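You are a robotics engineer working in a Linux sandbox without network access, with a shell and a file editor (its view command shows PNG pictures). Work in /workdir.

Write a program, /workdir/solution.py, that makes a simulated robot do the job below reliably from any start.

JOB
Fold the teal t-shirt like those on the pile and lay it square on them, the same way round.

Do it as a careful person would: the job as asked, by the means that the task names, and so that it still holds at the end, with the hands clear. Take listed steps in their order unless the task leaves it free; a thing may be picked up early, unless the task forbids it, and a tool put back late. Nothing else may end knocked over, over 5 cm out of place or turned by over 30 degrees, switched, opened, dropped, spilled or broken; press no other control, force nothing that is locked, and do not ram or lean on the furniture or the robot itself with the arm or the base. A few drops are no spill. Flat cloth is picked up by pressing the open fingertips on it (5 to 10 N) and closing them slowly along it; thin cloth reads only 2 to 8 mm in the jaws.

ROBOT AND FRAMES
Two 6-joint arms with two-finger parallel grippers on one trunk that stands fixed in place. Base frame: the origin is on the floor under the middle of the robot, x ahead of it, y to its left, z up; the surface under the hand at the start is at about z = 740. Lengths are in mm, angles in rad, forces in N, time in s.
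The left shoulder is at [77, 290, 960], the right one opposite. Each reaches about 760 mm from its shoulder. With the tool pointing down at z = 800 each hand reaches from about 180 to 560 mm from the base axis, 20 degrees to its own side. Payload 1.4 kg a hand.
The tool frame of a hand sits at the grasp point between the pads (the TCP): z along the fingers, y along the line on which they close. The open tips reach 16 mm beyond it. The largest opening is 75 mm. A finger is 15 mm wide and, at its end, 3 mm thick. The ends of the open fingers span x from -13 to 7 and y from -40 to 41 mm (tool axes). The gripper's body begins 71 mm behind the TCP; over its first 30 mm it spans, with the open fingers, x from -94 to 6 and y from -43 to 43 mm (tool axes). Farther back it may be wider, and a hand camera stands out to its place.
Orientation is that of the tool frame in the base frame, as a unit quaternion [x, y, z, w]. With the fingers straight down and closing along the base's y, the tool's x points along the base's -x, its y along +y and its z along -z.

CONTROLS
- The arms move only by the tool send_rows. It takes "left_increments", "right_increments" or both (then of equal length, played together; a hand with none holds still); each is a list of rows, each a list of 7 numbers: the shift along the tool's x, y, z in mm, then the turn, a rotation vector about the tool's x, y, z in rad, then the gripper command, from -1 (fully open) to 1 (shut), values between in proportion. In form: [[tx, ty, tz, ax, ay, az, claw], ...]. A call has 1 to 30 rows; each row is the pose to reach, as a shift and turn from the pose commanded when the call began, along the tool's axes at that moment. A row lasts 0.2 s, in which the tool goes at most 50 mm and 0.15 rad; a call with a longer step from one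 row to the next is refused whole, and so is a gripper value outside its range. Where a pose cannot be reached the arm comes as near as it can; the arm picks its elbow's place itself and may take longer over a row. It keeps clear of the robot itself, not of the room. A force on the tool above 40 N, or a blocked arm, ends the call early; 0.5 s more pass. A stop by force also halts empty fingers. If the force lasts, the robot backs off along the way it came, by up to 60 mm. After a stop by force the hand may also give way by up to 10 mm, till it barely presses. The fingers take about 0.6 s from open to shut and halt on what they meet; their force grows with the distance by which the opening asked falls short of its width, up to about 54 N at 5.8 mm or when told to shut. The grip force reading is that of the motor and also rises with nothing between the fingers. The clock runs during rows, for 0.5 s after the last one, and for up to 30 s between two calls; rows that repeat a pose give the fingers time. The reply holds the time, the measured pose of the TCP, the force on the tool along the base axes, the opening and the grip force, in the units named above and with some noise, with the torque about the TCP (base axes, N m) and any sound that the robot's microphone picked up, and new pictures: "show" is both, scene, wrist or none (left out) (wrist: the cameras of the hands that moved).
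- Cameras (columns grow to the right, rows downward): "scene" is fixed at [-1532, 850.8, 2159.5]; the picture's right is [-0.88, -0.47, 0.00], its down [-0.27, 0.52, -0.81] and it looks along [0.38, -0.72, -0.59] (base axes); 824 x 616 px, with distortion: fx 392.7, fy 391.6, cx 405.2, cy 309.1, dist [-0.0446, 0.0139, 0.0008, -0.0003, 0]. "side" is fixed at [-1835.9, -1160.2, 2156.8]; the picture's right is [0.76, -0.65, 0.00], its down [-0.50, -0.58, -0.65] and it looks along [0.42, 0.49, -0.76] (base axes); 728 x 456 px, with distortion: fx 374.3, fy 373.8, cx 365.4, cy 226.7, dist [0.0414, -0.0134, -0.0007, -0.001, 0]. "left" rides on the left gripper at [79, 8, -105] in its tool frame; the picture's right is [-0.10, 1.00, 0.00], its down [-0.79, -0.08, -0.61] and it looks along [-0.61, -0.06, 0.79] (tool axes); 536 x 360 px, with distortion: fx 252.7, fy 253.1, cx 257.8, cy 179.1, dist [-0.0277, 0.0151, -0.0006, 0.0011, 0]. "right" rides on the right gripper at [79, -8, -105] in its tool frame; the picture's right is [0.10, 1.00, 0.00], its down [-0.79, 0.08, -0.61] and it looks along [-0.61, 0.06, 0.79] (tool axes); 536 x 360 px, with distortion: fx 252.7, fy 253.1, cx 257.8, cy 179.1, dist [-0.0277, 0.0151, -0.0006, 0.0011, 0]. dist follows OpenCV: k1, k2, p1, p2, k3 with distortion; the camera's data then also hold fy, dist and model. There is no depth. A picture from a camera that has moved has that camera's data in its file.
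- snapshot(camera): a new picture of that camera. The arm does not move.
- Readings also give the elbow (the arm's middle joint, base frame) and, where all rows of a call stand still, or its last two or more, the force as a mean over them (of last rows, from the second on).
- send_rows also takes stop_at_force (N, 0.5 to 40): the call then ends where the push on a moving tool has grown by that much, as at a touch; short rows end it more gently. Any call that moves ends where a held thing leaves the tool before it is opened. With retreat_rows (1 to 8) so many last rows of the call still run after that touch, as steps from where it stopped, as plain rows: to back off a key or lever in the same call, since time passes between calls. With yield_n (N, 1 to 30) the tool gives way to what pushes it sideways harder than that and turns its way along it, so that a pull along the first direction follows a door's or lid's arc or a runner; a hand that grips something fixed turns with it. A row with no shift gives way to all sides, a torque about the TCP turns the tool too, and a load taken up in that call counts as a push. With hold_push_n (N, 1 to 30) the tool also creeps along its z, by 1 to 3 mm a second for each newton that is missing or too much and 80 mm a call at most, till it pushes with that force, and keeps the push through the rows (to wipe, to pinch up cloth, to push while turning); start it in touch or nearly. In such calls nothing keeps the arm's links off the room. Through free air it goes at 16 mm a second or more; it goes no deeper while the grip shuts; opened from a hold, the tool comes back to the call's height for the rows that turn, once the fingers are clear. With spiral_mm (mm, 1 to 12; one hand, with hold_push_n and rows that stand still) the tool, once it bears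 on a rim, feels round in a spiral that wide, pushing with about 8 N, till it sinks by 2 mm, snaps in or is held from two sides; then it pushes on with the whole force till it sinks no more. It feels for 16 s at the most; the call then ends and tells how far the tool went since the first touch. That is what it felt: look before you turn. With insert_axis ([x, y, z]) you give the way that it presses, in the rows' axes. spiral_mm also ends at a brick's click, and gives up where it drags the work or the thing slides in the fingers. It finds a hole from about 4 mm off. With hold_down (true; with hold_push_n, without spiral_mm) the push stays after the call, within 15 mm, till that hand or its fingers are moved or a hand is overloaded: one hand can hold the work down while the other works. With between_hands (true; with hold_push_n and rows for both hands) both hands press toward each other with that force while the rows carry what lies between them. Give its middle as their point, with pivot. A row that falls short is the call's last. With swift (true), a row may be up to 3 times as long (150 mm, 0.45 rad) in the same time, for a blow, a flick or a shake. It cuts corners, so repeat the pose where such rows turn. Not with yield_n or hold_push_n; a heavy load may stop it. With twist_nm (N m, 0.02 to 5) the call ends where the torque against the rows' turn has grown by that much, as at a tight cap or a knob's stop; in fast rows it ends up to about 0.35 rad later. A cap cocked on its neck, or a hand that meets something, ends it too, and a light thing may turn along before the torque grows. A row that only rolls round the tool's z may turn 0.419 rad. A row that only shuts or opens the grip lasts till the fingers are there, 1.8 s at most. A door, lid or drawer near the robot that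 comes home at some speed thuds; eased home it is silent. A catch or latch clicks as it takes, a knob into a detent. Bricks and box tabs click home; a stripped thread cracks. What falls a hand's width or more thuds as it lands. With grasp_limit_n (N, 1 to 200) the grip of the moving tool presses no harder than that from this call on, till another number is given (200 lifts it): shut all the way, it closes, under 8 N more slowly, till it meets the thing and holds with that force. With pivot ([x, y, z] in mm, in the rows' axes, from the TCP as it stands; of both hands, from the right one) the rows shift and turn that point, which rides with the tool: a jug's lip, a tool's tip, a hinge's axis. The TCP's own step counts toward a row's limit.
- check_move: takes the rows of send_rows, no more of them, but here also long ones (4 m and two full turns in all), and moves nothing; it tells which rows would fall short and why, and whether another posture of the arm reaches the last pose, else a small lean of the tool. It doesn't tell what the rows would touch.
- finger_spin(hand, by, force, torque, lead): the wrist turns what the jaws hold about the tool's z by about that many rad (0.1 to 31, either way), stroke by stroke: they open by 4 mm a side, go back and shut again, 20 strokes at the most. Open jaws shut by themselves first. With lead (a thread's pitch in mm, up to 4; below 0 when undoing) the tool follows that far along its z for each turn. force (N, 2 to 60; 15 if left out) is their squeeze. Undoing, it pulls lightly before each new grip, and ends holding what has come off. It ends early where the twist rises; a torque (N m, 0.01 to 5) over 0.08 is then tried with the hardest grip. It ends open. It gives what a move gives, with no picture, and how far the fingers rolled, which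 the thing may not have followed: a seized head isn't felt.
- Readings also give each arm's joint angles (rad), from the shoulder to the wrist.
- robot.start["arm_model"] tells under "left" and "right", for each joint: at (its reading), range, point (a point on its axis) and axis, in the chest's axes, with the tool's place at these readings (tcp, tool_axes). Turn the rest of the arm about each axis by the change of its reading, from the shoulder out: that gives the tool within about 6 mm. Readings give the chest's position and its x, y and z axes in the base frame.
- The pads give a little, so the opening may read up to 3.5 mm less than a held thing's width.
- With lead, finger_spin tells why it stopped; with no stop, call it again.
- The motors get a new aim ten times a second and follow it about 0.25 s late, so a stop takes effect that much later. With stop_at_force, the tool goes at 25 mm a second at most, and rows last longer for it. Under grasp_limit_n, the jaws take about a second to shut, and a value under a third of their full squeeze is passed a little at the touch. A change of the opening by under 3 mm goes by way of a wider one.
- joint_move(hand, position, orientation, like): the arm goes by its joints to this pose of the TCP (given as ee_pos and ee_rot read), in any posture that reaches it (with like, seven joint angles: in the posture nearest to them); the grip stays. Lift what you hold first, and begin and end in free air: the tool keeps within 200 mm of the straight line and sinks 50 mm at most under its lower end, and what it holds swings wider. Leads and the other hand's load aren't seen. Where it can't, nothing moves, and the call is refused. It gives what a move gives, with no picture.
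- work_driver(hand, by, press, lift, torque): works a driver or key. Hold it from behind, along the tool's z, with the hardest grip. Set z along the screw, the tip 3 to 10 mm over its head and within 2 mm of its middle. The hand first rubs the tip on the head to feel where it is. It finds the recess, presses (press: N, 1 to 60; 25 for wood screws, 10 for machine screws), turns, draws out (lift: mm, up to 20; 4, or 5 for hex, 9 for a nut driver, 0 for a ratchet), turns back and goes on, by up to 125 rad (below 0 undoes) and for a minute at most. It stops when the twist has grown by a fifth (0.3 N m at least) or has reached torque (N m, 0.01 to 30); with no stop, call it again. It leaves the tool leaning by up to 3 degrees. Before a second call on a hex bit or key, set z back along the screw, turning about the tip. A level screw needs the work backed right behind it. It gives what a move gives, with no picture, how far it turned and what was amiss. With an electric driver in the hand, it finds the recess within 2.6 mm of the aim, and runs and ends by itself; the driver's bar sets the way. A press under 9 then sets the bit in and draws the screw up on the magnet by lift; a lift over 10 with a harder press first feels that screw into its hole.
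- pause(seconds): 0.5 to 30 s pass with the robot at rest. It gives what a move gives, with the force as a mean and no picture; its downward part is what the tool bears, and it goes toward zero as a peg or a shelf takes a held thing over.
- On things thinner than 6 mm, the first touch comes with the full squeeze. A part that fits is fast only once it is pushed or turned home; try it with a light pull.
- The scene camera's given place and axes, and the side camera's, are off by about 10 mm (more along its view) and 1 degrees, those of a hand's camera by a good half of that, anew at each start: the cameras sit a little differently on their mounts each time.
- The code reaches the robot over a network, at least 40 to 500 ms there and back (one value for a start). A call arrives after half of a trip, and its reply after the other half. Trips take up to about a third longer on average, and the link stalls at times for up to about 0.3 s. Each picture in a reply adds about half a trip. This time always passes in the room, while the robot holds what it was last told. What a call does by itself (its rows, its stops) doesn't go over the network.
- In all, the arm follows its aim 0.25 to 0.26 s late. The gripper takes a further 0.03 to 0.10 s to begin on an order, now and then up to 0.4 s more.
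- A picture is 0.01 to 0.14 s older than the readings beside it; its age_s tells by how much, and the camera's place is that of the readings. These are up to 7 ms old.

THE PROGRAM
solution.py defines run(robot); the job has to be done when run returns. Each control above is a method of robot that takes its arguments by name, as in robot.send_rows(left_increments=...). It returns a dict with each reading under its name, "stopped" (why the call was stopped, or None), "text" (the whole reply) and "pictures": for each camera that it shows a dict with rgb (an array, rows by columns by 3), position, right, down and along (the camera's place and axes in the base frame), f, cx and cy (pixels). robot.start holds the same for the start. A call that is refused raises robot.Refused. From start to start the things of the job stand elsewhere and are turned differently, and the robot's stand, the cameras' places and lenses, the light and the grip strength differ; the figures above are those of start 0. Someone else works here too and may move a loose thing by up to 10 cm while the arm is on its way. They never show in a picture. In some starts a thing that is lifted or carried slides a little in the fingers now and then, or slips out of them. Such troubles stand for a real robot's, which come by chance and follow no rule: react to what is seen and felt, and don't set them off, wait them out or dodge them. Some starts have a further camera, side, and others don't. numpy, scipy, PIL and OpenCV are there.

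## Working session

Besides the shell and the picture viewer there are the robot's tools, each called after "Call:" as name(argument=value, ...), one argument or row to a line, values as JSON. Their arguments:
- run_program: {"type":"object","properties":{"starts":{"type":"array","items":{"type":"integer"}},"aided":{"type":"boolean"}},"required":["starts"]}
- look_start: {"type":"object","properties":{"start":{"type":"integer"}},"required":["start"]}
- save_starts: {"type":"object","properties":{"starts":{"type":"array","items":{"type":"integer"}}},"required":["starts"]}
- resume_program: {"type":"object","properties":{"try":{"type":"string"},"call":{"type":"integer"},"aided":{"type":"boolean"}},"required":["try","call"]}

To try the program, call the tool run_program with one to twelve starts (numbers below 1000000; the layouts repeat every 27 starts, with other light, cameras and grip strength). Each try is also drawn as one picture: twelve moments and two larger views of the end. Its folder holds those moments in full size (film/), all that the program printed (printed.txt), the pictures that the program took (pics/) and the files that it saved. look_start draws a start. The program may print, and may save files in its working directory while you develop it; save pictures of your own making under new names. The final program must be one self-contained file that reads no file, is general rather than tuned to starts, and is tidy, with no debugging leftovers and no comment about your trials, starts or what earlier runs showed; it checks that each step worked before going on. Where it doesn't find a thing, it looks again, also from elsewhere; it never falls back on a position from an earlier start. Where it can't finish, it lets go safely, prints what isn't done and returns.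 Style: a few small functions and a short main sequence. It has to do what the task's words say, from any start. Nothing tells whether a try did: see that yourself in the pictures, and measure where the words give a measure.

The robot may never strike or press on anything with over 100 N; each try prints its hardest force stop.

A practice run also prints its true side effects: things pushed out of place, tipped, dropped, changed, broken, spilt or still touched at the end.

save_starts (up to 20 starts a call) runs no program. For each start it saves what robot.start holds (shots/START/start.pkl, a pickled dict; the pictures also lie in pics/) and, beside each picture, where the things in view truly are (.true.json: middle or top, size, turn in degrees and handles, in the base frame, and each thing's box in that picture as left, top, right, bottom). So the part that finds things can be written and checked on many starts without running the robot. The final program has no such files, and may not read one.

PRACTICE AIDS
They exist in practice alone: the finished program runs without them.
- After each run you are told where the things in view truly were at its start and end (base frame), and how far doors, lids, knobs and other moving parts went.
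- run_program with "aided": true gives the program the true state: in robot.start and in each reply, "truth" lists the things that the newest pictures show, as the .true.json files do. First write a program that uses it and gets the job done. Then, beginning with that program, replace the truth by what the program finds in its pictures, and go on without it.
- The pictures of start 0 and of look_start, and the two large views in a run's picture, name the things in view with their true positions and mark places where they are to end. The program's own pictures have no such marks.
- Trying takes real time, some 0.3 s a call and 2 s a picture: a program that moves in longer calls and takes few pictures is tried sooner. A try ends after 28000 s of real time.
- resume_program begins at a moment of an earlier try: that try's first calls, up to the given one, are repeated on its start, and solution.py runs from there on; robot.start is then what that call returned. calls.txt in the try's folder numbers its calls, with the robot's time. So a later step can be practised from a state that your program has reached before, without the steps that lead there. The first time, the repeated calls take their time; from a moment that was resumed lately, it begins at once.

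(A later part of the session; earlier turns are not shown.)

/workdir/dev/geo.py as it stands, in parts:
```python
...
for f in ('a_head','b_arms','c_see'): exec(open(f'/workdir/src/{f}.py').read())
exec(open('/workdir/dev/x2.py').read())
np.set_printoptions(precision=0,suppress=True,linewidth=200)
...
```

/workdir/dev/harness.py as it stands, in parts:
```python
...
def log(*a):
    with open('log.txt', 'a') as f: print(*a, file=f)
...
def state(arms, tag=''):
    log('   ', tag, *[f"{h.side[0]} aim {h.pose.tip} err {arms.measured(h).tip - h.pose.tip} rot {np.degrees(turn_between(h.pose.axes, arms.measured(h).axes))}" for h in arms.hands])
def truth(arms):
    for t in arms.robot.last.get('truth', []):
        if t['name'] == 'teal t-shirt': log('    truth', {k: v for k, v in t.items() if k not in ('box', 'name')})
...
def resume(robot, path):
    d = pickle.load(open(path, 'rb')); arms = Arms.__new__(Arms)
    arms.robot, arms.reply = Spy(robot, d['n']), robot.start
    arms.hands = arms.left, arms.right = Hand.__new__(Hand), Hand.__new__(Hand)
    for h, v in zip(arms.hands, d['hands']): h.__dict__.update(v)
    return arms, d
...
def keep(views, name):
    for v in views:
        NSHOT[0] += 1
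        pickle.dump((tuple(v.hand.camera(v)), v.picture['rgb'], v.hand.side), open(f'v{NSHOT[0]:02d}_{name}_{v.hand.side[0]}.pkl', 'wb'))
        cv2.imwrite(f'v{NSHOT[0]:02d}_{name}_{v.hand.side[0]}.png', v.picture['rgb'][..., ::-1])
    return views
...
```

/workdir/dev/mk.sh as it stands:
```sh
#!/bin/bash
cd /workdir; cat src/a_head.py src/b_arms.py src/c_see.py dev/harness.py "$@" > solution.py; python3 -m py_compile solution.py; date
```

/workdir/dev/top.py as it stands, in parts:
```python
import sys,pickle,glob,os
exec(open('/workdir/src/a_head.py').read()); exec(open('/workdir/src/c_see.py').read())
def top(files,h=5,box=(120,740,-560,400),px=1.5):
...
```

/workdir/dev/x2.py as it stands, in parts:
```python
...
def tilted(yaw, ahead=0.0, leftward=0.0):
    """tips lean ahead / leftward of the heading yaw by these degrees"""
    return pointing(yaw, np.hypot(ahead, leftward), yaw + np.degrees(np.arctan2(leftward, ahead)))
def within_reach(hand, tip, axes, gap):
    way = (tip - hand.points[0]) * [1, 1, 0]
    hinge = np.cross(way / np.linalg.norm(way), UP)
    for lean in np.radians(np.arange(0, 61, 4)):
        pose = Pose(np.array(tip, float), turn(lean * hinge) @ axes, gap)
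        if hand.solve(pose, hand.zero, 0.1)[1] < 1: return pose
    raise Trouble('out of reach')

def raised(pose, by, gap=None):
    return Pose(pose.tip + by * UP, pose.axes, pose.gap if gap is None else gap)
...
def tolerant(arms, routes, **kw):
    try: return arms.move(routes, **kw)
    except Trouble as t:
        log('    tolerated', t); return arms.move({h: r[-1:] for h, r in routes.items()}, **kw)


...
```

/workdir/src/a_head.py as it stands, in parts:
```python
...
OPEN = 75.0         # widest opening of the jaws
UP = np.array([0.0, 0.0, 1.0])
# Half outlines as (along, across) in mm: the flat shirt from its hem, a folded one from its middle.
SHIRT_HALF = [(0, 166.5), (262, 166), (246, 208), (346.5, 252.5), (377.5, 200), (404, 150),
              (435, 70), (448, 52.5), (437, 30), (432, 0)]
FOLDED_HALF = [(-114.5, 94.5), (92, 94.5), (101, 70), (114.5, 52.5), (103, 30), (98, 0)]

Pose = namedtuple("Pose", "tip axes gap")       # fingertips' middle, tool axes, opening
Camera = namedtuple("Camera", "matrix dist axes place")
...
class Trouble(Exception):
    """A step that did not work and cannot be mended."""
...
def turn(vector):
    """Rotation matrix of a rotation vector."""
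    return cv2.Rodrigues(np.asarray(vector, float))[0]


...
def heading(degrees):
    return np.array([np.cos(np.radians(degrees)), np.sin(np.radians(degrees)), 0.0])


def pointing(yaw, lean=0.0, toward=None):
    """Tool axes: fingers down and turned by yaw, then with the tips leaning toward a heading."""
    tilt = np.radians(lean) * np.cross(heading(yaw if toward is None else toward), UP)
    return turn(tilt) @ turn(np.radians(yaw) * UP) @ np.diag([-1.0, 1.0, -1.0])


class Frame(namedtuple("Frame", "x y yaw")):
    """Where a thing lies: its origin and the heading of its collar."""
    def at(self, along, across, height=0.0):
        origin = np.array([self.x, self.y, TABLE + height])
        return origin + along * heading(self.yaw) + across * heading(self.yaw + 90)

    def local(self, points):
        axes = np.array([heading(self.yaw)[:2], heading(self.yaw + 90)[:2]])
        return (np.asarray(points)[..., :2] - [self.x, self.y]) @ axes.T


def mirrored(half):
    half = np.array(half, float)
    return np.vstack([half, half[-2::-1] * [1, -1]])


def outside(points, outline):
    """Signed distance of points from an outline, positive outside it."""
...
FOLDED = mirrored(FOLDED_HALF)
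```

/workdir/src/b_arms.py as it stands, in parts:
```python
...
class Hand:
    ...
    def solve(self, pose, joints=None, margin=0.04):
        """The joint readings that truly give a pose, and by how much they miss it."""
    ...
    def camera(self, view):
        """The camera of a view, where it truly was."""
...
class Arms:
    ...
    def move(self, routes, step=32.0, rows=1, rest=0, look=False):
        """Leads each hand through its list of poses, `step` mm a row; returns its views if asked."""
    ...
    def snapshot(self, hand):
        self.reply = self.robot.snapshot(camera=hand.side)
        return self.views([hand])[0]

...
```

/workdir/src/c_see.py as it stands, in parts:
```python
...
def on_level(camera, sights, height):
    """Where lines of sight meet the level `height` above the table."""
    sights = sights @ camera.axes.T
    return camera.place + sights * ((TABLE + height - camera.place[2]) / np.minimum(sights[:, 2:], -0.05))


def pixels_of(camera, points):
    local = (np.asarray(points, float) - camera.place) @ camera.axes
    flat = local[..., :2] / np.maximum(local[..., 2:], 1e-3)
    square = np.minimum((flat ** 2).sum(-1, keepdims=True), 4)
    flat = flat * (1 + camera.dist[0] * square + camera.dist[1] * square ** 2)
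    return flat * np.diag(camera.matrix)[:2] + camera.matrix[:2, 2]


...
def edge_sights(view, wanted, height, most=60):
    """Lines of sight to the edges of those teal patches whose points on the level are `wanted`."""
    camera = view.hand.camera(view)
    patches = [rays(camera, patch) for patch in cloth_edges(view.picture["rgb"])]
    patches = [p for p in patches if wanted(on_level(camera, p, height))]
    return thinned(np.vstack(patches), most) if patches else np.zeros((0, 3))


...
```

View /workdir/dev/s.png

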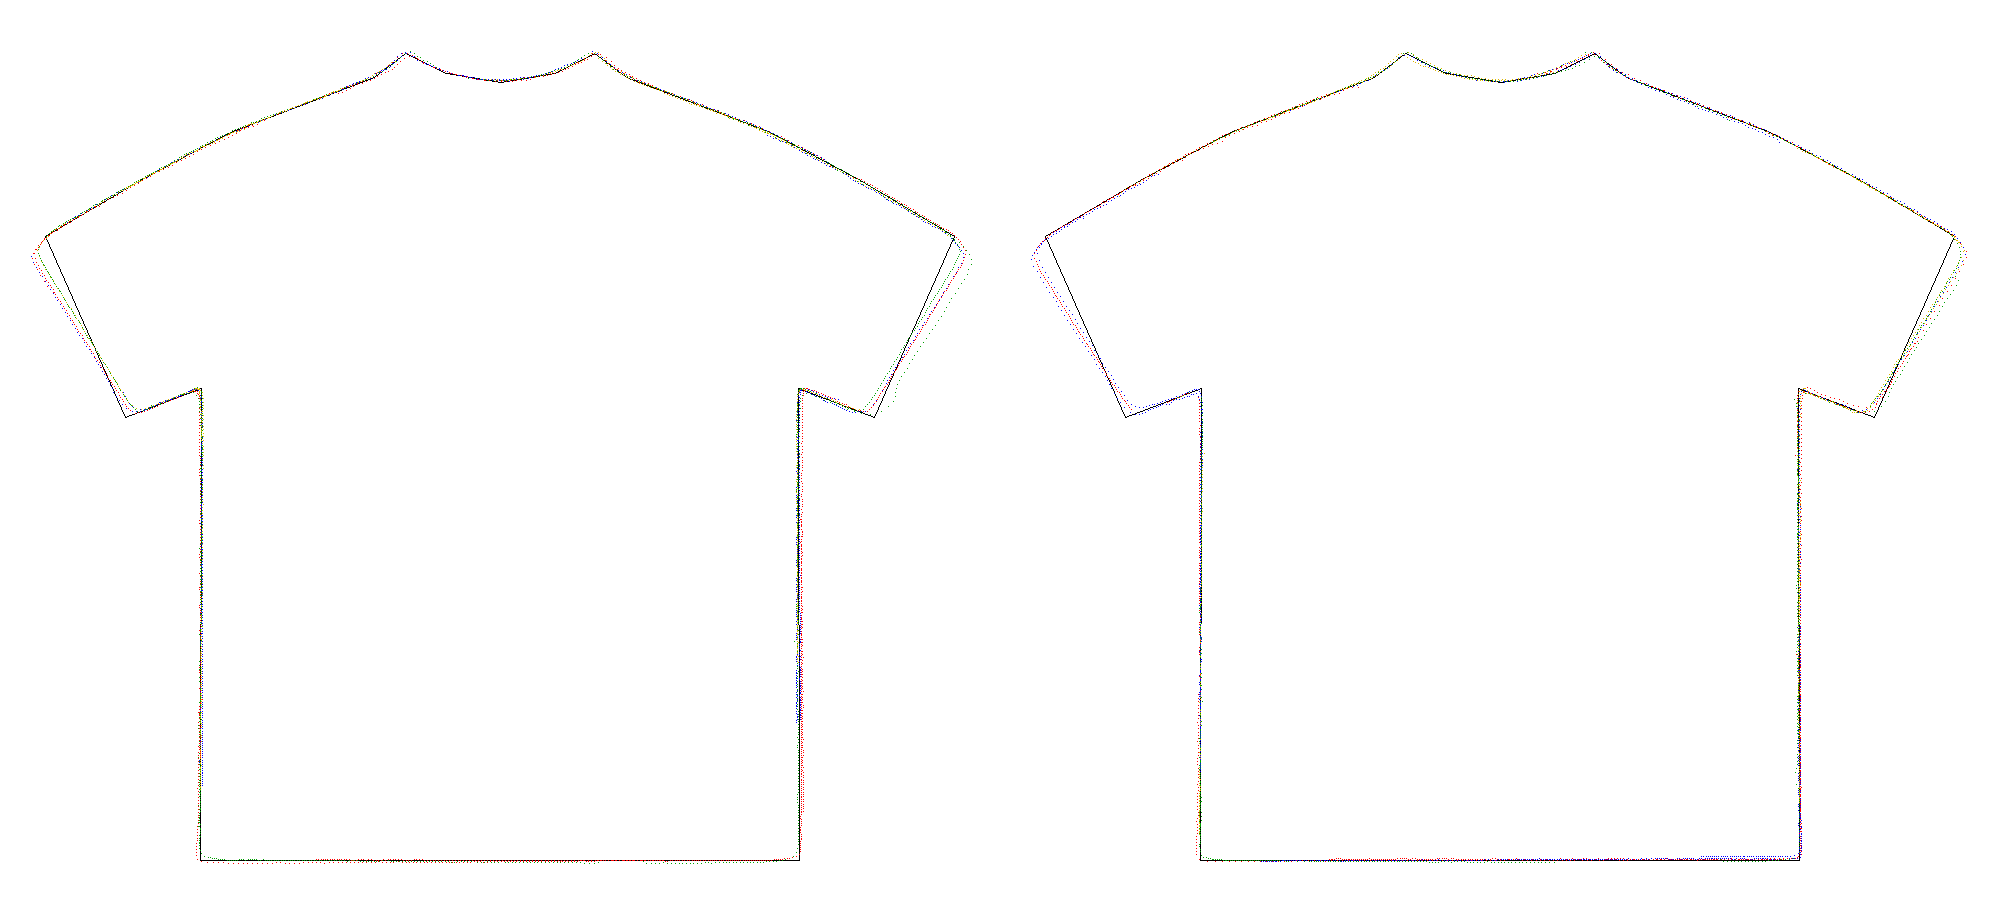

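```bash
cd /workdir; python3 - <<'EOF'
s=open('src/a_head.py').read()
s=s.replace("""[(0, 166.5), (262, 166), (246, 208), (346.5, 252.5), (377.5, 200), (404, 150),
              (435, 70), (448, 52.5), (437, 30), (432, 0)]""","""[(0, 166.5), (262, 166), (249, 203), (334, 257), (346.5, 252.5), (377.5, 200),
              (404, 150), (435, 70), (448, 52.5), (437, 30), (432, 0)]""")
open('src/a_head.py','w').write(s)
EOF
cat > dev/t11.py <<'EOF'
import pickle,glob,re,sys
for f in 'a_head b_arms c_see'.split(): exec(open(f'src/{f}.py').read())
T={0:(410,-393,18),3:(469,-346,-14),19:(294,-314,-13),24:(452,-328,24),18:(326,-399,-12),13:(365,-415,-32)}
rows=[]
for vi in (0,1):
  ims=[]
  for s,t in T.items():
    F=Frame(*t); cam,rgb,_=pickle.load(open(sorted(glob.glob(f'runs/015_start{s}/v*pile*.pkl'))[vi],'rb')); cam=Camera(*cam)
    U,V=np.meshgrid(np.arange(160,-160,-.8),np.arange(130,-130,-.8),indexing='ij')
    P=F.at(0,0,54)+U[...,None]*heading(F.yaw)+V[...,None]*heading(F.yaw+90); uv=pixels_of(cam,P).astype(np.float32)
    im=cv2.remap(rgb,uv[...,0],uv[...,1],cv2.INTER_CUBIC); im=(255*(im/255)**0.7).astype(np.uint8)
    cv2.polylines(im,[np.c_[(130-FOLDED[:,1])/.8,(160-FOLDED[:,0])/.8].astype(int)],True,(255,0,0)); ims.append(im)
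  rows.append(np.hstack(ims))
cv2.imwrite('dev/s.png',np.vstack(rows)[...,::-1])
EOF
python3 dev/t11.py
```

```text
(no output)
```

View /workdir/dev/s.png

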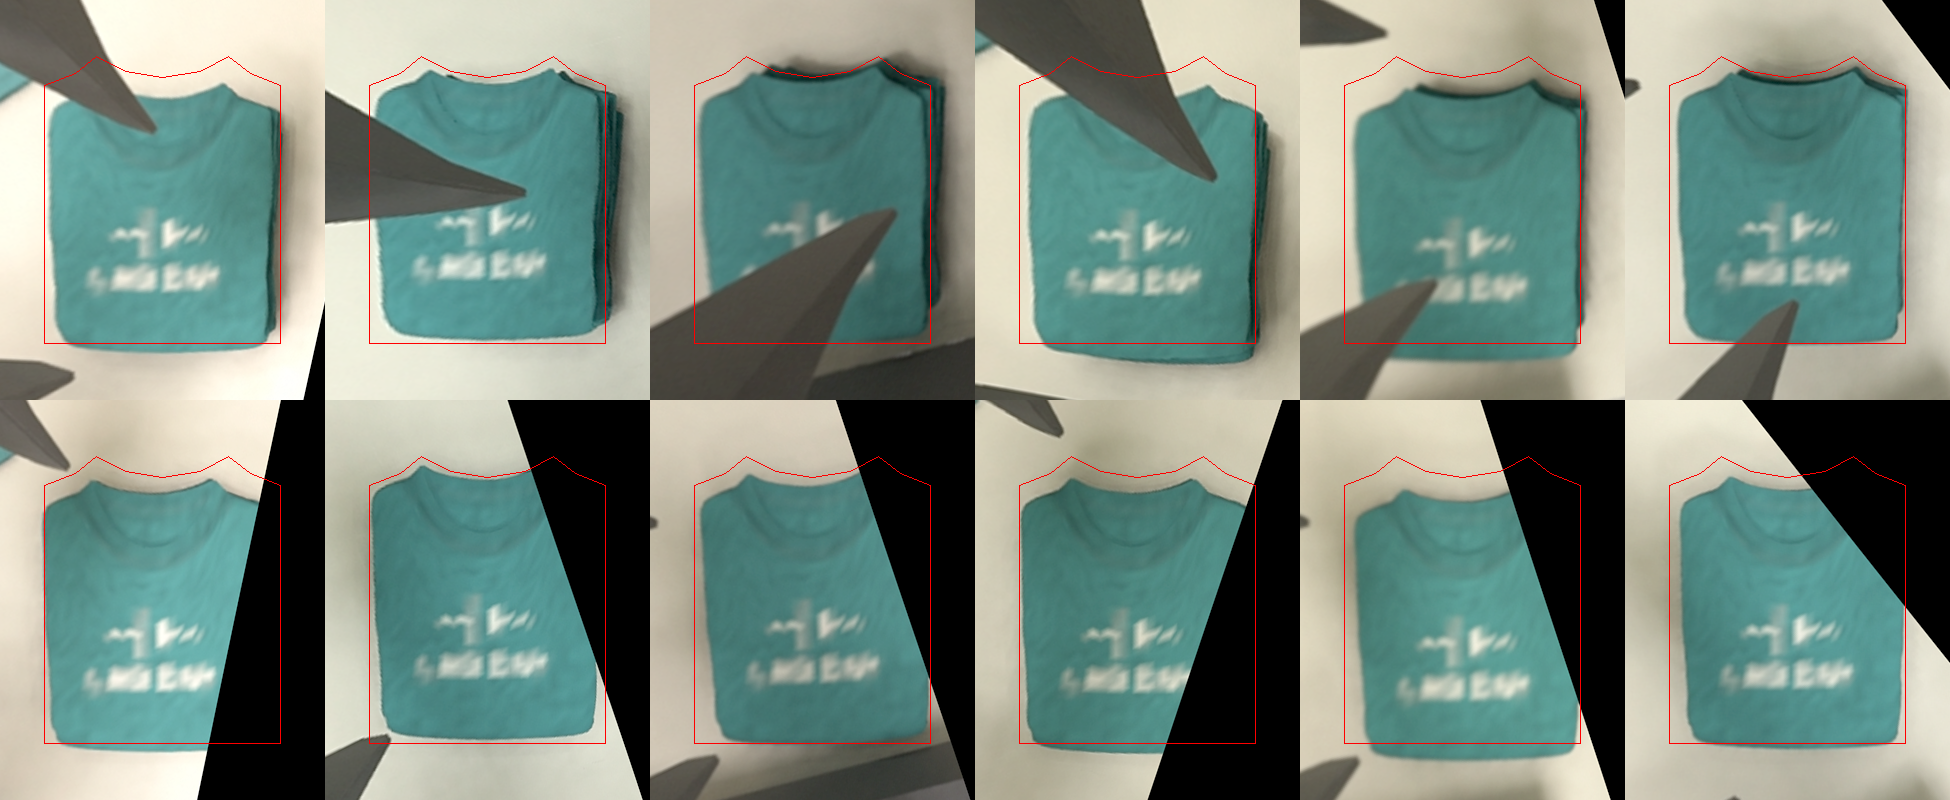

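```bash
cd /workdir; python3 - <<'EOF'
s=open('src/a_head.py').read()
s=s.replace("[(-114.5, 94.5), (92, 94.5), (101, 70), (114.5, 52.5), (103, 30), (98, 0)]","[(-110, 0), (-109, 70), (-100, 85), (0, 90), (83, 92), (97, 68), (110, 49),\n               (100, 28), (96, 0)]")
s=s.replace("""    half = np.array(half, float)
    return np.vstack([half, half[-2::-1] * [1, -1]])""","""    half = np.array(half, float)
    return np.vstack([half, half[half[:, 1] > 0][::-1] * [1, -1]])""")
open('src/a_head.py','w').write(s)
s=open('dev/x2.py').read()
a=s.index("def within_reach"); b=s.index("def raised")
s=s[:a]+'''def within_reach(hand, tip, axes, gap, hinge=None):
    way = (tip - hand.points[0]) * [1, 1, 0]
    if hinge is None: hinge = np.cross(way / np.linalg.norm(way), UP)
    for lean in np.radians(np.arange(0, 66, 3)):
        pose = Pose(np.array(tip, float), turn(lean * hinge) @ axes, gap)
        joints, miss = hand.solve(pose, hand.zero, 0.1)
        if miss < 1 and joints[2] > 0.55: return pose
    raise Trouble('out of reach')
'''+s[b:]
s+='''
def fit_outline(points, outline, frame, scales=(20, 3)):
    for sc in scales:
        f = least_squares(lambda x: outside(Frame(*x).local(points), outline), frame, loss='cauchy', f_scale=sc); frame = Frame(*f.x)
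    return frame, f.fun
def find_pile(arms, name='pile'):
    R = arms.right; pose = within_reach(R, np.array([380, -480, 990.]), pointing(90), OPEN); pile = None
    for k in range(2):
        v = keep(arms.move({R: [pose]}, rest=2, look=True), name)[0]; cam = R.camera(v)
        near = (380, -400) if pile is None else pile[:2]
        p = on_level(cam, edge_sights(v, lambda p: np.linalg.norm(p.mean(0)[:2] - near) < 200, 48, 150), 48)
        mid = (p.min(0) + p.max(0)) / 2
        pile, miss = min((fit_outline(p, FOLDED, Frame(*mid[:2], yaw)) for yaw in range(0, 360, 45)), key=lambda f: np.log1p((f[1] / 3) ** 2).sum())
        pile = pile._replace(yaw=(pile.yaw + 180) % 360 - 180)
        log('pile', np.array(pile), np.percentile(np.abs(miss), [50, 90, 100]))
        pose = over_pile(R, pile)
    return pile
def over_pile(R, pile):
    return within_reach(R, pile.at(-5, 28, 225), pointing(pile.yaw + 90, -20), OPEN)
def watch(arms, name):
    keep([arms.snapshot(arms.left)], name)
def carry(arms, pack, edge, pile, span=60, tilt=18, scoop=0, L=202, final=-92, lean_end=25, spy=True):
    R = arms.right
    def at(u, z, g, lean): return within_reach(R, pack.at(u, 0, z), tilted(pack.yaw, lean) @ turn([0, 0, -np.pi / 2]), g, heading(pack.yaw - 90))
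    c, s = np.cos(np.radians(tilt)), np.sin(np.radians(tilt))
    def by_outer(u, z, g): return at(u + g / 2 * c, z + g / 2 * s, g, tilt)
    arms.move({R: [raised(by_outer(edge - 10, 0, span), 130), by_outer(edge - 10, 45, span), by_outer(edge - 10, 22, span)]})
    keep(arms.move({R: [by_outer(edge - 10, -6, span)]}, step=12, rest=1, look=True), 'cpress'); state(arms, 'press')
    if scoop: keep(arms.move({R: [by_outer(edge + scoop, -4, span)]}, step=8, rest=1, look=True), 'scoop'); state(arms, 'scoop')
    keep(tolerant(arms, {R: [by_outer(edge + (scoop or 20), -5, 0)]}, rows=7, rest=1, look=True), 'cpinch'); state(arms, 'pinch')
    keep(arms.move({R: [at(edge + 25, 25, 0, tilt), at(edge + 45, 100, 0, tilt), at(edge + 60, 170, 0, tilt), at(edge + 40, L + 35, 0, tilt)]}, look=True), 'lifted')
    if spy: watch(arms, 'lifted')
    def on_pile(a, H, lean, g=0):
        return within_reach(R, pile.at(a, 0, 62 + H), tilted(pile.yaw, lean) @ turn([0, 0, np.pi / 2]), g, heading(pile.yaw - 90))
    first = on_pile(150, L + 12, 0); a = R.pose.tip
    route = [within_reach(R, a + (first.tip - a) * [t, t, 0] + (first.tip - a) * UP * min(1, 3 * t) + [-60 * np.sin(np.pi * t), 0, 0], pointing(pack.yaw + 90 + t * (pile.yaw - pack.yaw - 180)), 0) for t in (.2, .4, .6, .8)]
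    keep(arms.move({R: route + [first]}, look=True), 'above'); state(arms, 'above')
    if spy: watch(arms, 'above')
    arms.move({R: [on_pile(110, L - 20, 0), on_pile(60, L - 55, 0), on_pile(0, L - 110, 10)]}, step=20)
    if spy: watch(arms, 'mid')
    keep(arms.move({R: [on_pile(-50, L - 160, lean_end), on_pile(final + 17, 22, lean_end), on_pile(final, 15, lean_end)]}, step=20, look=True), 'down'); state(arms, 'down')
    if spy: watch(arms, 'down')
    arms.move({R: [on_pile(final - 6, 17, lean_end, 30), on_pile(final - 25, 50, lean_end, 36), on_pile(final - 25, 110, 0, 36)]}, step=12)
    if spy: watch(arms, 'off')
    keep(arms.move({R: [over_pile(R, pile)]}, rest=2, look=True), 'end'); truth(arms)
'''
open('dev/x2.py','w').write(s)
EOF
cat > dev/m2.py <<'EOF'
def main(robot):
    arms, d = resume(robot, '/workdir/runs/015_start54/mark_fold3.pkl')
    arms.move({arms.left: [Pose(np.array([430, 220, 880.]), pointing(-90, 35), OPEN)]})
    pile = find_pile(arms)
    carry(arms, Frame(197.7, -15.2, 1.1), 223, pile)
EOF
dev/mk.sh dev/x2.py dev/m2.py
```

```text
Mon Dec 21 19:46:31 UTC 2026
```

Call:
resume_program(
  try="runs/015_start54",
  call=43,
  aided=true,
)

```text
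start 54: the program ran to its end; ended at 145 s after 8 calls; force stops 1, the hardest at 40 N; side effects: none; picture: runs/016_start54/film.png
truly, at the start (base frame, mm): teal t-shirt middle [437.0, 44.0, 742.0]; folded teal t-shirt middle [410.0, -393.0, 792.0], turned -72.0 degrees; folded teal t-shirt middle [421.0, -392.0, 771.0], turned -71.0 degrees; folded teal t-shirt middle [413.0, -387.0, 750.0], turned -73.0 degrees
truly, at the end (base frame, mm): teal t-shirt middle [528.0, -8.0, 753.0]; folded teal t-shirt middle [410.0, -393.0, 792.0], turned -72.0 degrees
```

```bash
cd /workdir; ls; ls runs | tail -5; ls runs/016_start54 runs/016_start54/pics; cat runs/016_start54/log.txt; cat runs/016_start54/calls.txt | tail -12
```

```text
__pycache__
dev
pics
runs
shots
solution.py
src
start0
015_start24
015_start27
015_start3
015_start54
016_start54
runs/016_start54:
calls.txt
film
film.png
log.txt
pics
printed.txt
solution.py
v01_pile_r.pkl
v01_pile_r.png
v02_pile_r.pkl
v02_pile_r.png
v03_cpress_r.pkl
v03_cpress_r.png
v04_cpinch_r.pkl
v04_cpinch_r.png
v05_lifted_r.pkl
v05_lifted_r.png

runs/016_start54/pics:
059_left.json
059_left.png
059_right.json
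059_right.png
062_right.json
062_right.png
063_right.json
063_right.png
066_right.json
066_right.png
067_right.json
067_right.png
069_right.json
069_right.png
070_left.json
070_left.png
[44] send_rows t=124.4 real 3 l:[416.0, 233.8, 914.0] F[1.1, 0.4, 0.5] w74.8 stops so far: 1, the hardest at 40 N
[45] send_rows t=127.9 real 6 r:[353.6, -496.1, 1016.1] F[-0.7, 0.6, -1.8] w74.8 stops so far: 1, the hardest at 40 N
pile [ 394.  -391.3   17.2] [1.  4.9 9.8]
[46] send_rows t=130.9 real 4 r:[360.7, -363.7, 998.4] F[1.3, 0.8, 0.8] w74.8 stops so far: 1, the hardest at 40 N
pile [ 394.4 -393.3   18. ] [0.8 1.8 4.5]
[47] send_rows t=135.8 real 6 r:[429.2, 3.2, 824.3] F[0.8, -1.2, 0.3] w60.4 stops so far: 1, the hardest at 40 N
[48] send_rows t=137.6 real 3 r:[432.7, 7.4, 797.1] F[-0.1, 0.0, 0.8] w60.4 stops so far: 1, the hardest at 40 N
    press l aim [430. 220. 880.] err [-23.8  -0.7  18. ] rot [-3.3 -3.7  1.3] r aim [439.2 -10.6 743.3] err [-13.7   8.8  34.4] rot [ 3.3 -3.1 -0.8]
[49] send_rows t=140.2 real 21 r:[435.6, 7.1, 789.5] F[-0.8, -1.5, 1.8] w0.1 stops so far: 1, the hardest at 40 N
    pinch l aim [430. 220. 880.] err [-24.4  -0.7  17.5] rot [-3.3 -3.6  1.3] r aim [440.7 -10.5 735. ] err [-12.2   9.2  35.2] rot [ 3.5 -3.3 -1. ]
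[50] send_rows t=143.6 real 25 r:[440.7, -7.2, 1032.1] F[-0.6, -0.5, -0.8] w0.1 stops so far: 1, the hardest at 40 N
[51] snapshot t=None real 2 taken
ry: main(robot)
         ~~~~^^^^^^^
  File "solution.py", line 602, in main
    carry(arms, Frame(197.7, -15.2, 1.1), 223, pile)
    ~~~~~^^^^^^^^^^^^^^^^^^^^^^^^^^^^^^^^^^^^^^^^^^^
  File "solution.py", line 584, in carry
    if spy: watch(arms, 'lifted')
            ~~~~~^^^^^^^^^^^^^^^^
  File "solution.py", line 573, in watch
    keep([arms.snapshot(arms.left)], name)
          ~~~~~~~~~~~~~^^^^^^^^^^^
  File "solution.py", line 230, in snapshot
    return self.views([hand])[0]
           ~~~~~~~~~~^^^^^^^^
  File "solution.py", line 225, in views
    return [View(hand, hand.read_joints(self.reply), self.reply["pictures"][hand.side])
                       ~~~~~~~~~~~~~~~~^^^^^^^^^^^^
  File "solution.py", line 111, in read_joints
    return np.array(reply[self.side + "_joint angles"])[self.JOINTS]
                    ~~~~~^^^^^^^^^^^^^^^^^^^^^^^^^^^^^
KeyError: 'left_joint angles'

40 115.2 s send_rows
41 117.6 s send_rows
42 119.2 s send_rows
43 121.8 s send_rows
44 124.4 s send_rows
45 127.9 s send_rows
46 130.9 s send_rows
47 135.8 s send_rows
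48 137.6 s send_rows
49 140.2 s send_rows
50 143.6 s send_rows
51 144.2 s snapshot
```

```bash
cd /workdir; cat src/a_head.py src/b_arms.py src/c_see.py
```

```text
"""Folds the teal t-shirt like those on the pile and lays it square on them."""
from collections import namedtuple

import cv2
import numpy as np
from scipy.ndimage import gaussian_filter1d, map_coordinates
from scipy.optimize import least_squares
from scipy.spatial.transform import Rotation

TABLE = 740.0       # height of the work top, mm
TIP = 16.0          # the fingertips lie this far beyond the TCP
OPEN = 75.0         # widest opening of the jaws
UP = np.array([0.0, 0.0, 1.0])

# Half outlines as (along, across) in mm: the flat shirt from its hem, a folded one from its middle.
SHIRT_HALF = [(0, 166.5), (262, 166), (249, 203), (334, 257), (346.5, 252.5), (377.5, 200),
              (404, 150), (435, 70), (448, 52.5), (437, 30), (432, 0)]
FOLDED_HALF = [(-110, 0), (-109, 70), (-100, 85), (0, 90), (83, 92), (97, 68), (110, 49),
               (100, 28), (96, 0)]

Pose = namedtuple("Pose", "tip axes gap")       # fingertips' middle, tool axes, opening
Camera = namedtuple("Camera", "matrix dist axes place")
View = namedtuple("View", "hand joints picture")


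class Trouble(Exception):
    """A step that did not work and cannot be mended."""


# ---------------------------------------------------------------- geometry

def turn(vector):
    """Rotation matrix of a rotation vector."""
    return cv2.Rodrigues(np.asarray(vector, float))[0]


def turn_between(a, b):
    """Rotation vector that takes the axes a to the axes b."""
    return Rotation.from_matrix(b @ a.T).as_rotvec()


def heading(degrees):
    return np.array([np.cos(np.radians(degrees)), np.sin(np.radians(degrees)), 0.0])


def pointing(yaw, lean=0.0, toward=None):
    """Tool axes: fingers down and turned by yaw, then with the tips leaning toward a heading."""
    tilt = np.radians(lean) * np.cross(heading(yaw if toward is None else toward), UP)
    return turn(tilt) @ turn(np.radians(yaw) * UP) @ np.diag([-1.0, 1.0, -1.0])


class Frame(namedtuple("Frame", "x y yaw")):
    """Where a thing lies: its origin and the heading of its collar."""

    def at(self, along, across, height=0.0):
        origin = np.array([self.x, self.y, TABLE + height])
        return origin + along * heading(self.yaw) + across * heading(self.yaw + 90)

    def local(self, points):
        axes = np.array([heading(self.yaw)[:2], heading(self.yaw + 90)[:2]])
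        return (np.asarray(points)[..., :2] - [self.x, self.y]) @ axes.T


def mirrored(half):
    half = np.array(half, float)
    return np.vstack([half, half[half[:, 1] > 0][::-1] * [1, -1]])


def outside(points, outline):
    """Signed distance of points from an outline, positive outside it."""
    side = np.roll(outline, -1, 0) - outline
    offset = points[:, None] - outline
    share = np.clip((offset * side).sum(2) / (side * side).sum(1), 0, 1)
    distance = np.linalg.norm(offset - share[..., None] * side, axis=2).min(1)
    spans = (offset[..., 1] > 0) != (offset[..., 1] > side[:, 1])
    left = (side[:, 0] * offset[..., 1] - side[:, 1] * offset[..., 0]) * side[:, 1] > 0
    return np.where((spans & left).sum(1) % 2, -distance, distance)


SHIRT = mirrored(SHIRT_HALF)
FOLDED = mirrored(FOLDED_HALF)


# ---------------------------------------------------------------- arms

class Hand:
    """One arm: its kinematics, its calibration and the pose that it was last given."""
    JOINTS = [0, 1, 3, 4, 5, 6]
    FRICTION_LAG = np.radians([0.35, 1.2, 1.0, 0.8, 0.7, 0.7])

    def __init__(self, start, side):
        model = start["arm_model"][side]
        chest, origin = np.array(start["chest axes"]).T, np.array(start["chest position"])
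        self.side, self.sign = side, 1 if side == "left" else -1
        self.zero, self.range, points, axes = (
            np.array(model[key])[self.JOINTS] for key in ("at", "range", "point", "axis"))
        self.points, self.hinges = points @ chest.T + origin, axes @ chest.T
        self.tcp = chest @ model["tcp"] + origin
        self.tool = Rotation.from_matrix(chest @ np.array(model["tool_axes"]).T).as_matrix()
        self.offset = np.zeros(6)       # true joint angles less the read ones
        self.mount = np.zeros(6)        # turn and shift of the camera on its mount
        self.gap = OPEN
        self.restart(start)

    def restart(self, reply):
        """Takes the measured pose for the commanded one."""
        self.joints, self.lead = self.read_joints(reply), np.zeros(6)
        self.sent = self.forward(self.joints)[:2]

    def read_joints(self, reply):
        return np.array(reply[self.side + "_joint angles"])[self.JOINTS]

    def forward(self, joints):
        """TCP, tool axes, and the joints' points and axes."""
        spin, shift, points, hinges = np.eye(3), np.zeros(3), [], []
        for point, hinge, angle in zip(self.points, self.hinges, joints - self.zero):
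            points.append(spin @ point + shift)
            hinges.append(spin @ hinge)
            spin = spin @ turn(hinge * angle)
            shift = points[-1] - spin @ point
        return spin @ self.tcp + shift, spin @ self.tool, np.array(points), np.array(hinges)

    def pose_at(self, joints):
        tcp, axes = self.forward(joints + self.offset)[:2]
        return Pose(tcp + TIP * axes[:, 2], axes, self.gap)

    @property
    def pose(self):
        return self.pose_at(self.joints)

    def solve(self, pose, joints=None, margin=0.04):
        """The joint readings that truly give a pose, and by how much they miss it."""
        joints = self.joints if joints is None else joints
        low, high = self.range[:, 0] + margin, self.range[:, 1] - margin
        low[2] += 0.1
        high[2] -= 0.1
        for _ in range(40):
            tcp, axes, points, hinges = self.forward(joints + self.offset)
            tip = tcp + TIP * axes[:, 2]
            miss = np.r_[pose.tip - tip, 100 * turn_between(axes, pose.axes)]
            slopes = np.vstack([np.cross(hinges, tip - points).T, 100 * hinges.T])
            for _ in range(2):
                step = np.linalg.solve(slopes.T @ slopes + 30 * np.eye(6), slopes.T @ miss)
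                slopes[:, ((joints <= low) & (step < 0)) | ((joints >= high) & (step > 0))] = 0
            longest = np.abs(step).max()
            joints = np.clip(joints + step * min(1, 0.3 / (longest + 1e-9)), low, high)
            if longest < 3e-4:
                break
        return joints, np.linalg.norm(miss)

    def command(self, pose):
        """The pose to send for a true one: calibrated, and led so as to overcome friction."""
        joints = self.solve(pose)[0]
        self.lead = np.clip(self.lead + 4 * (joints - self.joints),
                            -self.FRICTION_LAG, self.FRICTION_LAG)
        self.joints, self.gap = joints, pose.gap
        return (*self.forward(joints + self.lead)[:2], pose.gap)

    def camera(self, view):
        """The camera of a view, where it truly was."""
        picture = view.picture
        read_tcp, read_axes = self.forward(view.joints)[:2]
        tcp, axes = self.forward(view.joints + self.offset)[:2]
        looks = np.array([picture["right"], picture["down"], picture["along"]]).T
        place = read_axes.T @ (picture["position"] - read_tcp) + self.mount[3:]
        matrix = np.array([[picture["f"], 0, picture["cx"]],
                           [0, picture.get("fy", picture["f"]), picture["cy"]], [0, 0, 1]])
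        return Camera(matrix, np.array(picture.get("dist", np.zeros(5)), float),
                      axes @ turn(self.mount[:3]) @ read_axes.T @ looks, tcp + axes @ place)


def between(a, b, share):
    return Pose(a[0] + share * (b[0] - a[0]), turn(share * turn_between(a[1], b[1])) @ a[1],
                a[2] + share * (b[2] - a[2]))


def rows_needed(a, b, step, spin):
    return int(np.ceil(max(np.linalg.norm(b[0] - a[0]) / step,
                           np.linalg.norm(turn_between(a[1], b[1])) / spin, 1e-6)))


class Arms:
    """Moves the two hands together through true poses."""

    def __init__(self, robot):
        self.robot, self.reply = robot, robot.start
        self.left, self.right = Hand(robot.start, "left"), Hand(robot.start, "right")
        self.hands = (self.left, self.right)

    def move(self, routes, step=32.0, rows=1, rest=0, look=False):
        """Leads each hand through its list of poses, `step` mm a row; returns its views if asked."""
        last = {hand: hand.pose for hand in routes}
        sent = {hand: [(*hand.sent, hand.gap)] for hand in routes}
        for goals in zip(*routes.values()):
            goals = dict(zip(routes, goals))
            count = max(rows, *(rows_needed(last[h], goals[h], step, 0.11) for h in routes))
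            for k in range(1, count + 1):
                aims = {h: h.command(between(last[h], goals[h], k / count)) for h in routes}
                parts = max(rows_needed(sent[h][-1], aims[h], 48, 0.145) for h in routes)
                for hand, path in sent.items():
                    path += [between(path[-1], aims[hand], (n + 1) / parts) for n in range(parts)]
            last = goals
        paths = {hand: path[1:] + path[-1:] * rest for hand, path in sent.items()}
        total = len(next(iter(paths.values())))
        for first in range(0, total, 30):
            self.send({hand: path[first:first + 30] for hand, path in paths.items()},
                      "wrist" if look and first + 30 >= total else "none")
        return self.views(routes) if look else None

    def send(self, paths, show):
        rows = {}
        for hand, path in paths.items():
            tcp, axes = hand.sent
            rows[hand.side + "_increments"] = [
                [*(axes.T @ (p - tcp)).tolist(), *(axes.T @ turn_between(axes, r)).tolist(),
                 float(np.clip(1 - 2 * gap / OPEN, -1, 1))] for p, r, gap in path]
            hand.sent = path[-1][:2]
        self.reply = self.robot.send_rows(show=show, **rows)
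        if self.reply["stopped"] or "out of reach" in self.reply["text"]:
            for hand in paths:
                hand.restart(self.reply)
            raise Trouble(self.reply["stopped"] or "a hand could not get where it had to")

    def views(self, hands):
        return [View(hand, hand.read_joints(self.reply), self.reply["pictures"][hand.side])
                for hand in hands]

    def snapshot(self, hand):
        self.reply = self.robot.snapshot(camera=hand.side)
        return self.views([hand])[0]

    def measured(self, hand):
        """The hand's true pose by the last readings."""
        pose = hand.pose_at(hand.read_joints(self.reply))
        return pose._replace(gap=self.reply[hand.side + "_gripper_width"])


# ---------------------------------------------------------------- seeing

def tealness(rgb):
    smooth = cv2.GaussianBlur(rgb.astype(np.float32), (0, 0), 0.8)
    return (smooth[..., 1] - smooth[..., 0]) / (smooth[..., 1] + smooth[..., 0] + 10)


def cloth_mask(rgb):
    return cv2.morphologyEx((tealness(rgb) > 0.12).astype(np.uint8), cv2.MORPH_OPEN, np.ones((3, 3)))


def cloth_edges(rgb):
    """For each teal patch, the sub-pixel points where it meets the bright table."""
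    red, steps, patches = rgb[..., 0].astype(np.float32), np.arange(-5, 5.1, 0.5), []
    for contour in cv2.findContours(cloth_mask(rgb), cv2.RETR_EXTERNAL, cv2.CHAIN_APPROX_NONE)[0]:
        if len(contour) < 60:
            continue
        line = gaussian_filter1d(contour[:, 0].astype(float), 2, axis=0, mode="wrap")
        normal = (np.roll(line, -1, 0) - np.roll(line, 1, 0))[:, ::-1] * [-1, 1]
        normal /= np.linalg.norm(normal, axis=1, keepdims=True) + 1e-9
        probes = line[:, None] + normal[:, None] * steps[:, None]
        level = map_coordinates(red, [probes[..., 1], probes[..., 0]], order=1, mode="nearest")
        inner, outer = level[:, :3].mean(1), level[:, -4:].mean(1)
        dark = np.clip((outer[:, None] - level) / np.maximum(outer - inner, 1)[:, None], 0, 1)
        clear = ((outer > 1.7 * inner) & (outer > 90) & (line > 6).all(1)
                 & (line < [red.shape[1] - 7, red.shape[0] - 7]).all(1))
        if clear.sum() > 12:
            patches.append((line + normal * (0.5 * dark.sum(1) - 5.25)[:, None])[clear])
    return patches


def rays(camera, pixels):
    """Lines of sight through pixels, in the camera's axes."""
    flat = cv2.undistortPoints(np.asarray(pixels, float).reshape(-1, 1, 2), camera.matrix, camera.dist)
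    return np.c_[flat[:, 0], np.ones(len(flat))]


def on_level(camera, sights, height):
    """Where lines of sight meet the level `height` above the table."""
    sights = sights @ camera.axes.T
    return camera.place + sights * ((TABLE + height - camera.place[2]) / np.minimum(sights[:, 2:], -0.05))


def pixels_of(camera, points):
    local = (np.asarray(points, float) - camera.place) @ camera.axes
    flat = local[..., :2] / np.maximum(local[..., 2:], 1e-3)
    square = np.minimum((flat ** 2).sum(-1, keepdims=True), 4)
    flat = flat * (1 + camera.dist[0] * square + camera.dist[1] * square ** 2)
    return flat * np.diag(camera.matrix)[:2] + camera.matrix[:2, 2]


def fingertips(views):
    """Pixels of the two open fingertips: the tops of what is dark grey in all of a hand's views."""
    dark = np.all([(tealness(v.picture["rgb"]) < 0.08) & (v.picture["rgb"].max(2) < 110)
                   for v in views], axis=0)
    dark = np.argwhere(cv2.morphologyEx(dark.astype(np.uint8), cv2.MORPH_OPEN, np.ones((3, 3))))[:, ::-1]
    hand, tips = views[0].hand, []
    pose = hand.pose_at(views[0].joints)
    for side in (-1, 1):
        expected = pixels_of(hand.camera(views[0]), pose.tip + side * 40 * pose.axes[:, 1])
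        near = dark[(np.abs(dark - expected) < 55).all(1)]
        if not len(near):
            raise Trouble("the fingers do not show in the hand's camera")
        top = near[:, 1].min()
        tips.append((near[near[:, 1] <= top + 2, 0].mean(), top - 0.5))
    return np.array(tips)


def thinned(points, most):
    return points[np.linspace(0, len(points) - 1, min(most, len(points))).astype(int)]


def edge_sights(view, wanted, height, most=60):
    """Lines of sight to the edges of those teal patches whose points on the level are `wanted`."""
    camera = view.hand.camera(view)
    patches = [rays(camera, patch) for patch in cloth_edges(view.picture["rgb"])]
    patches = [p for p in patches if wanted(on_level(camera, p, height))]
    return thinned(np.vstack(patches), most) if patches else np.zeros((0, 3))


def guess_shirt(views):
    """The flat shirt's rough place: where its outline best meets the teal edges."""
    points = thinned(np.vstack([on_level(v.hand.camera(v), edge_sights(v, len, 3), 3) for v in views]), 200)
    points = points[np.linalg.norm(points[:, :2], axis=1) < 1000]
    if len(points) < 40:
        return None
    middle = np.median(points, axis=0)
    fits = []
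    for yaw in range(0, 360, 30):
        for aside in (0, 150):
            origin = middle - 240 * heading(yaw) + aside * heading(90)
            fits.append(least_squares(lambda x: outside(Frame(*x).local(points), SHIRT), [*origin[:2], yaw],
                                      loss="cauchy", f_scale=25, max_nfev=15))
    x, y, yaw = min(fits, key=lambda fit: fit.cost).x
    return Frame(x, y, (yaw + 180) % 360 - 180)


def shirt_sights(view, shirt, slack):
    return edge_sights(view, lambda p: np.median(outside(shirt.local(p), SHIRT)) < slack, 3)


def outline_misses(view, sights, shirt):
    camera = view.hand.camera(view)
    points = on_level(camera, sights, 3)
    return outside(shirt.local(points), SHIRT) * 300 / np.linalg.norm(points - camera.place, axis=1)


def calibrate(hands, views, shirt):
    """Fits the joints' offsets, the cameras' mounts and the shirt's place to all the views.

    Returns the shirt's frame and the worst view's miss in mm."""
    scale = np.r_[[0.045] * 6, [0.01] * 3, [7.0] * 3]
    own = {hand: [v for v in views if v.hand is hand] for hand in hands}
    tips = {hand: rays(hand.camera(own[hand][0]), fingertips(own[hand])) for hand in hands}
    sights = [shirt_sights(view, shirt, 60) for view in views]

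    def misses(x, spread):
        terms = [x[:24]]
        for hand, part in zip(hands, x[:24].reshape(2, 12)):
            hand.offset, hand.mount = np.split(part * scale, 2)
            view = own[hand][-1]
            camera, pose = hand.camera(view), hand.pose_at(view.joints)
            place, ways = (camera.place - pose.tip) @ pose.axes, tips[hand] @ camera.axes.T @ pose.axes
            found = (place - ways * place[2] / ways[:, 2:])[:, :2]
            terms.append(2 * (found - [[2.5, -40.3], [2.5, 40.3]]).ravel())
            terms.append((pose.tip - TIP * pose.axes[:, 2] - hand.forward(view.joints)[0]) / 6)
        edge = np.concatenate([outline_misses(v, s, Frame(*x[24:])) for v, s in zip(views, sights)])
        return np.concatenate(terms + [np.sign(edge) * np.sqrt(np.log1p((edge / spread) ** 2))])

    x = np.r_[np.zeros(24), shirt]
    for spread in (25, 6, 2):
        x = least_squares(misses, x, args=(spread,), max_nfev=10).x
    misses(x, 2)
    shirt = Frame(*x[24:])
    return shirt, max(np.median(np.abs(outline_misses(v, s, shirt))) for v, s in zip(views, sights) if len(s))
```

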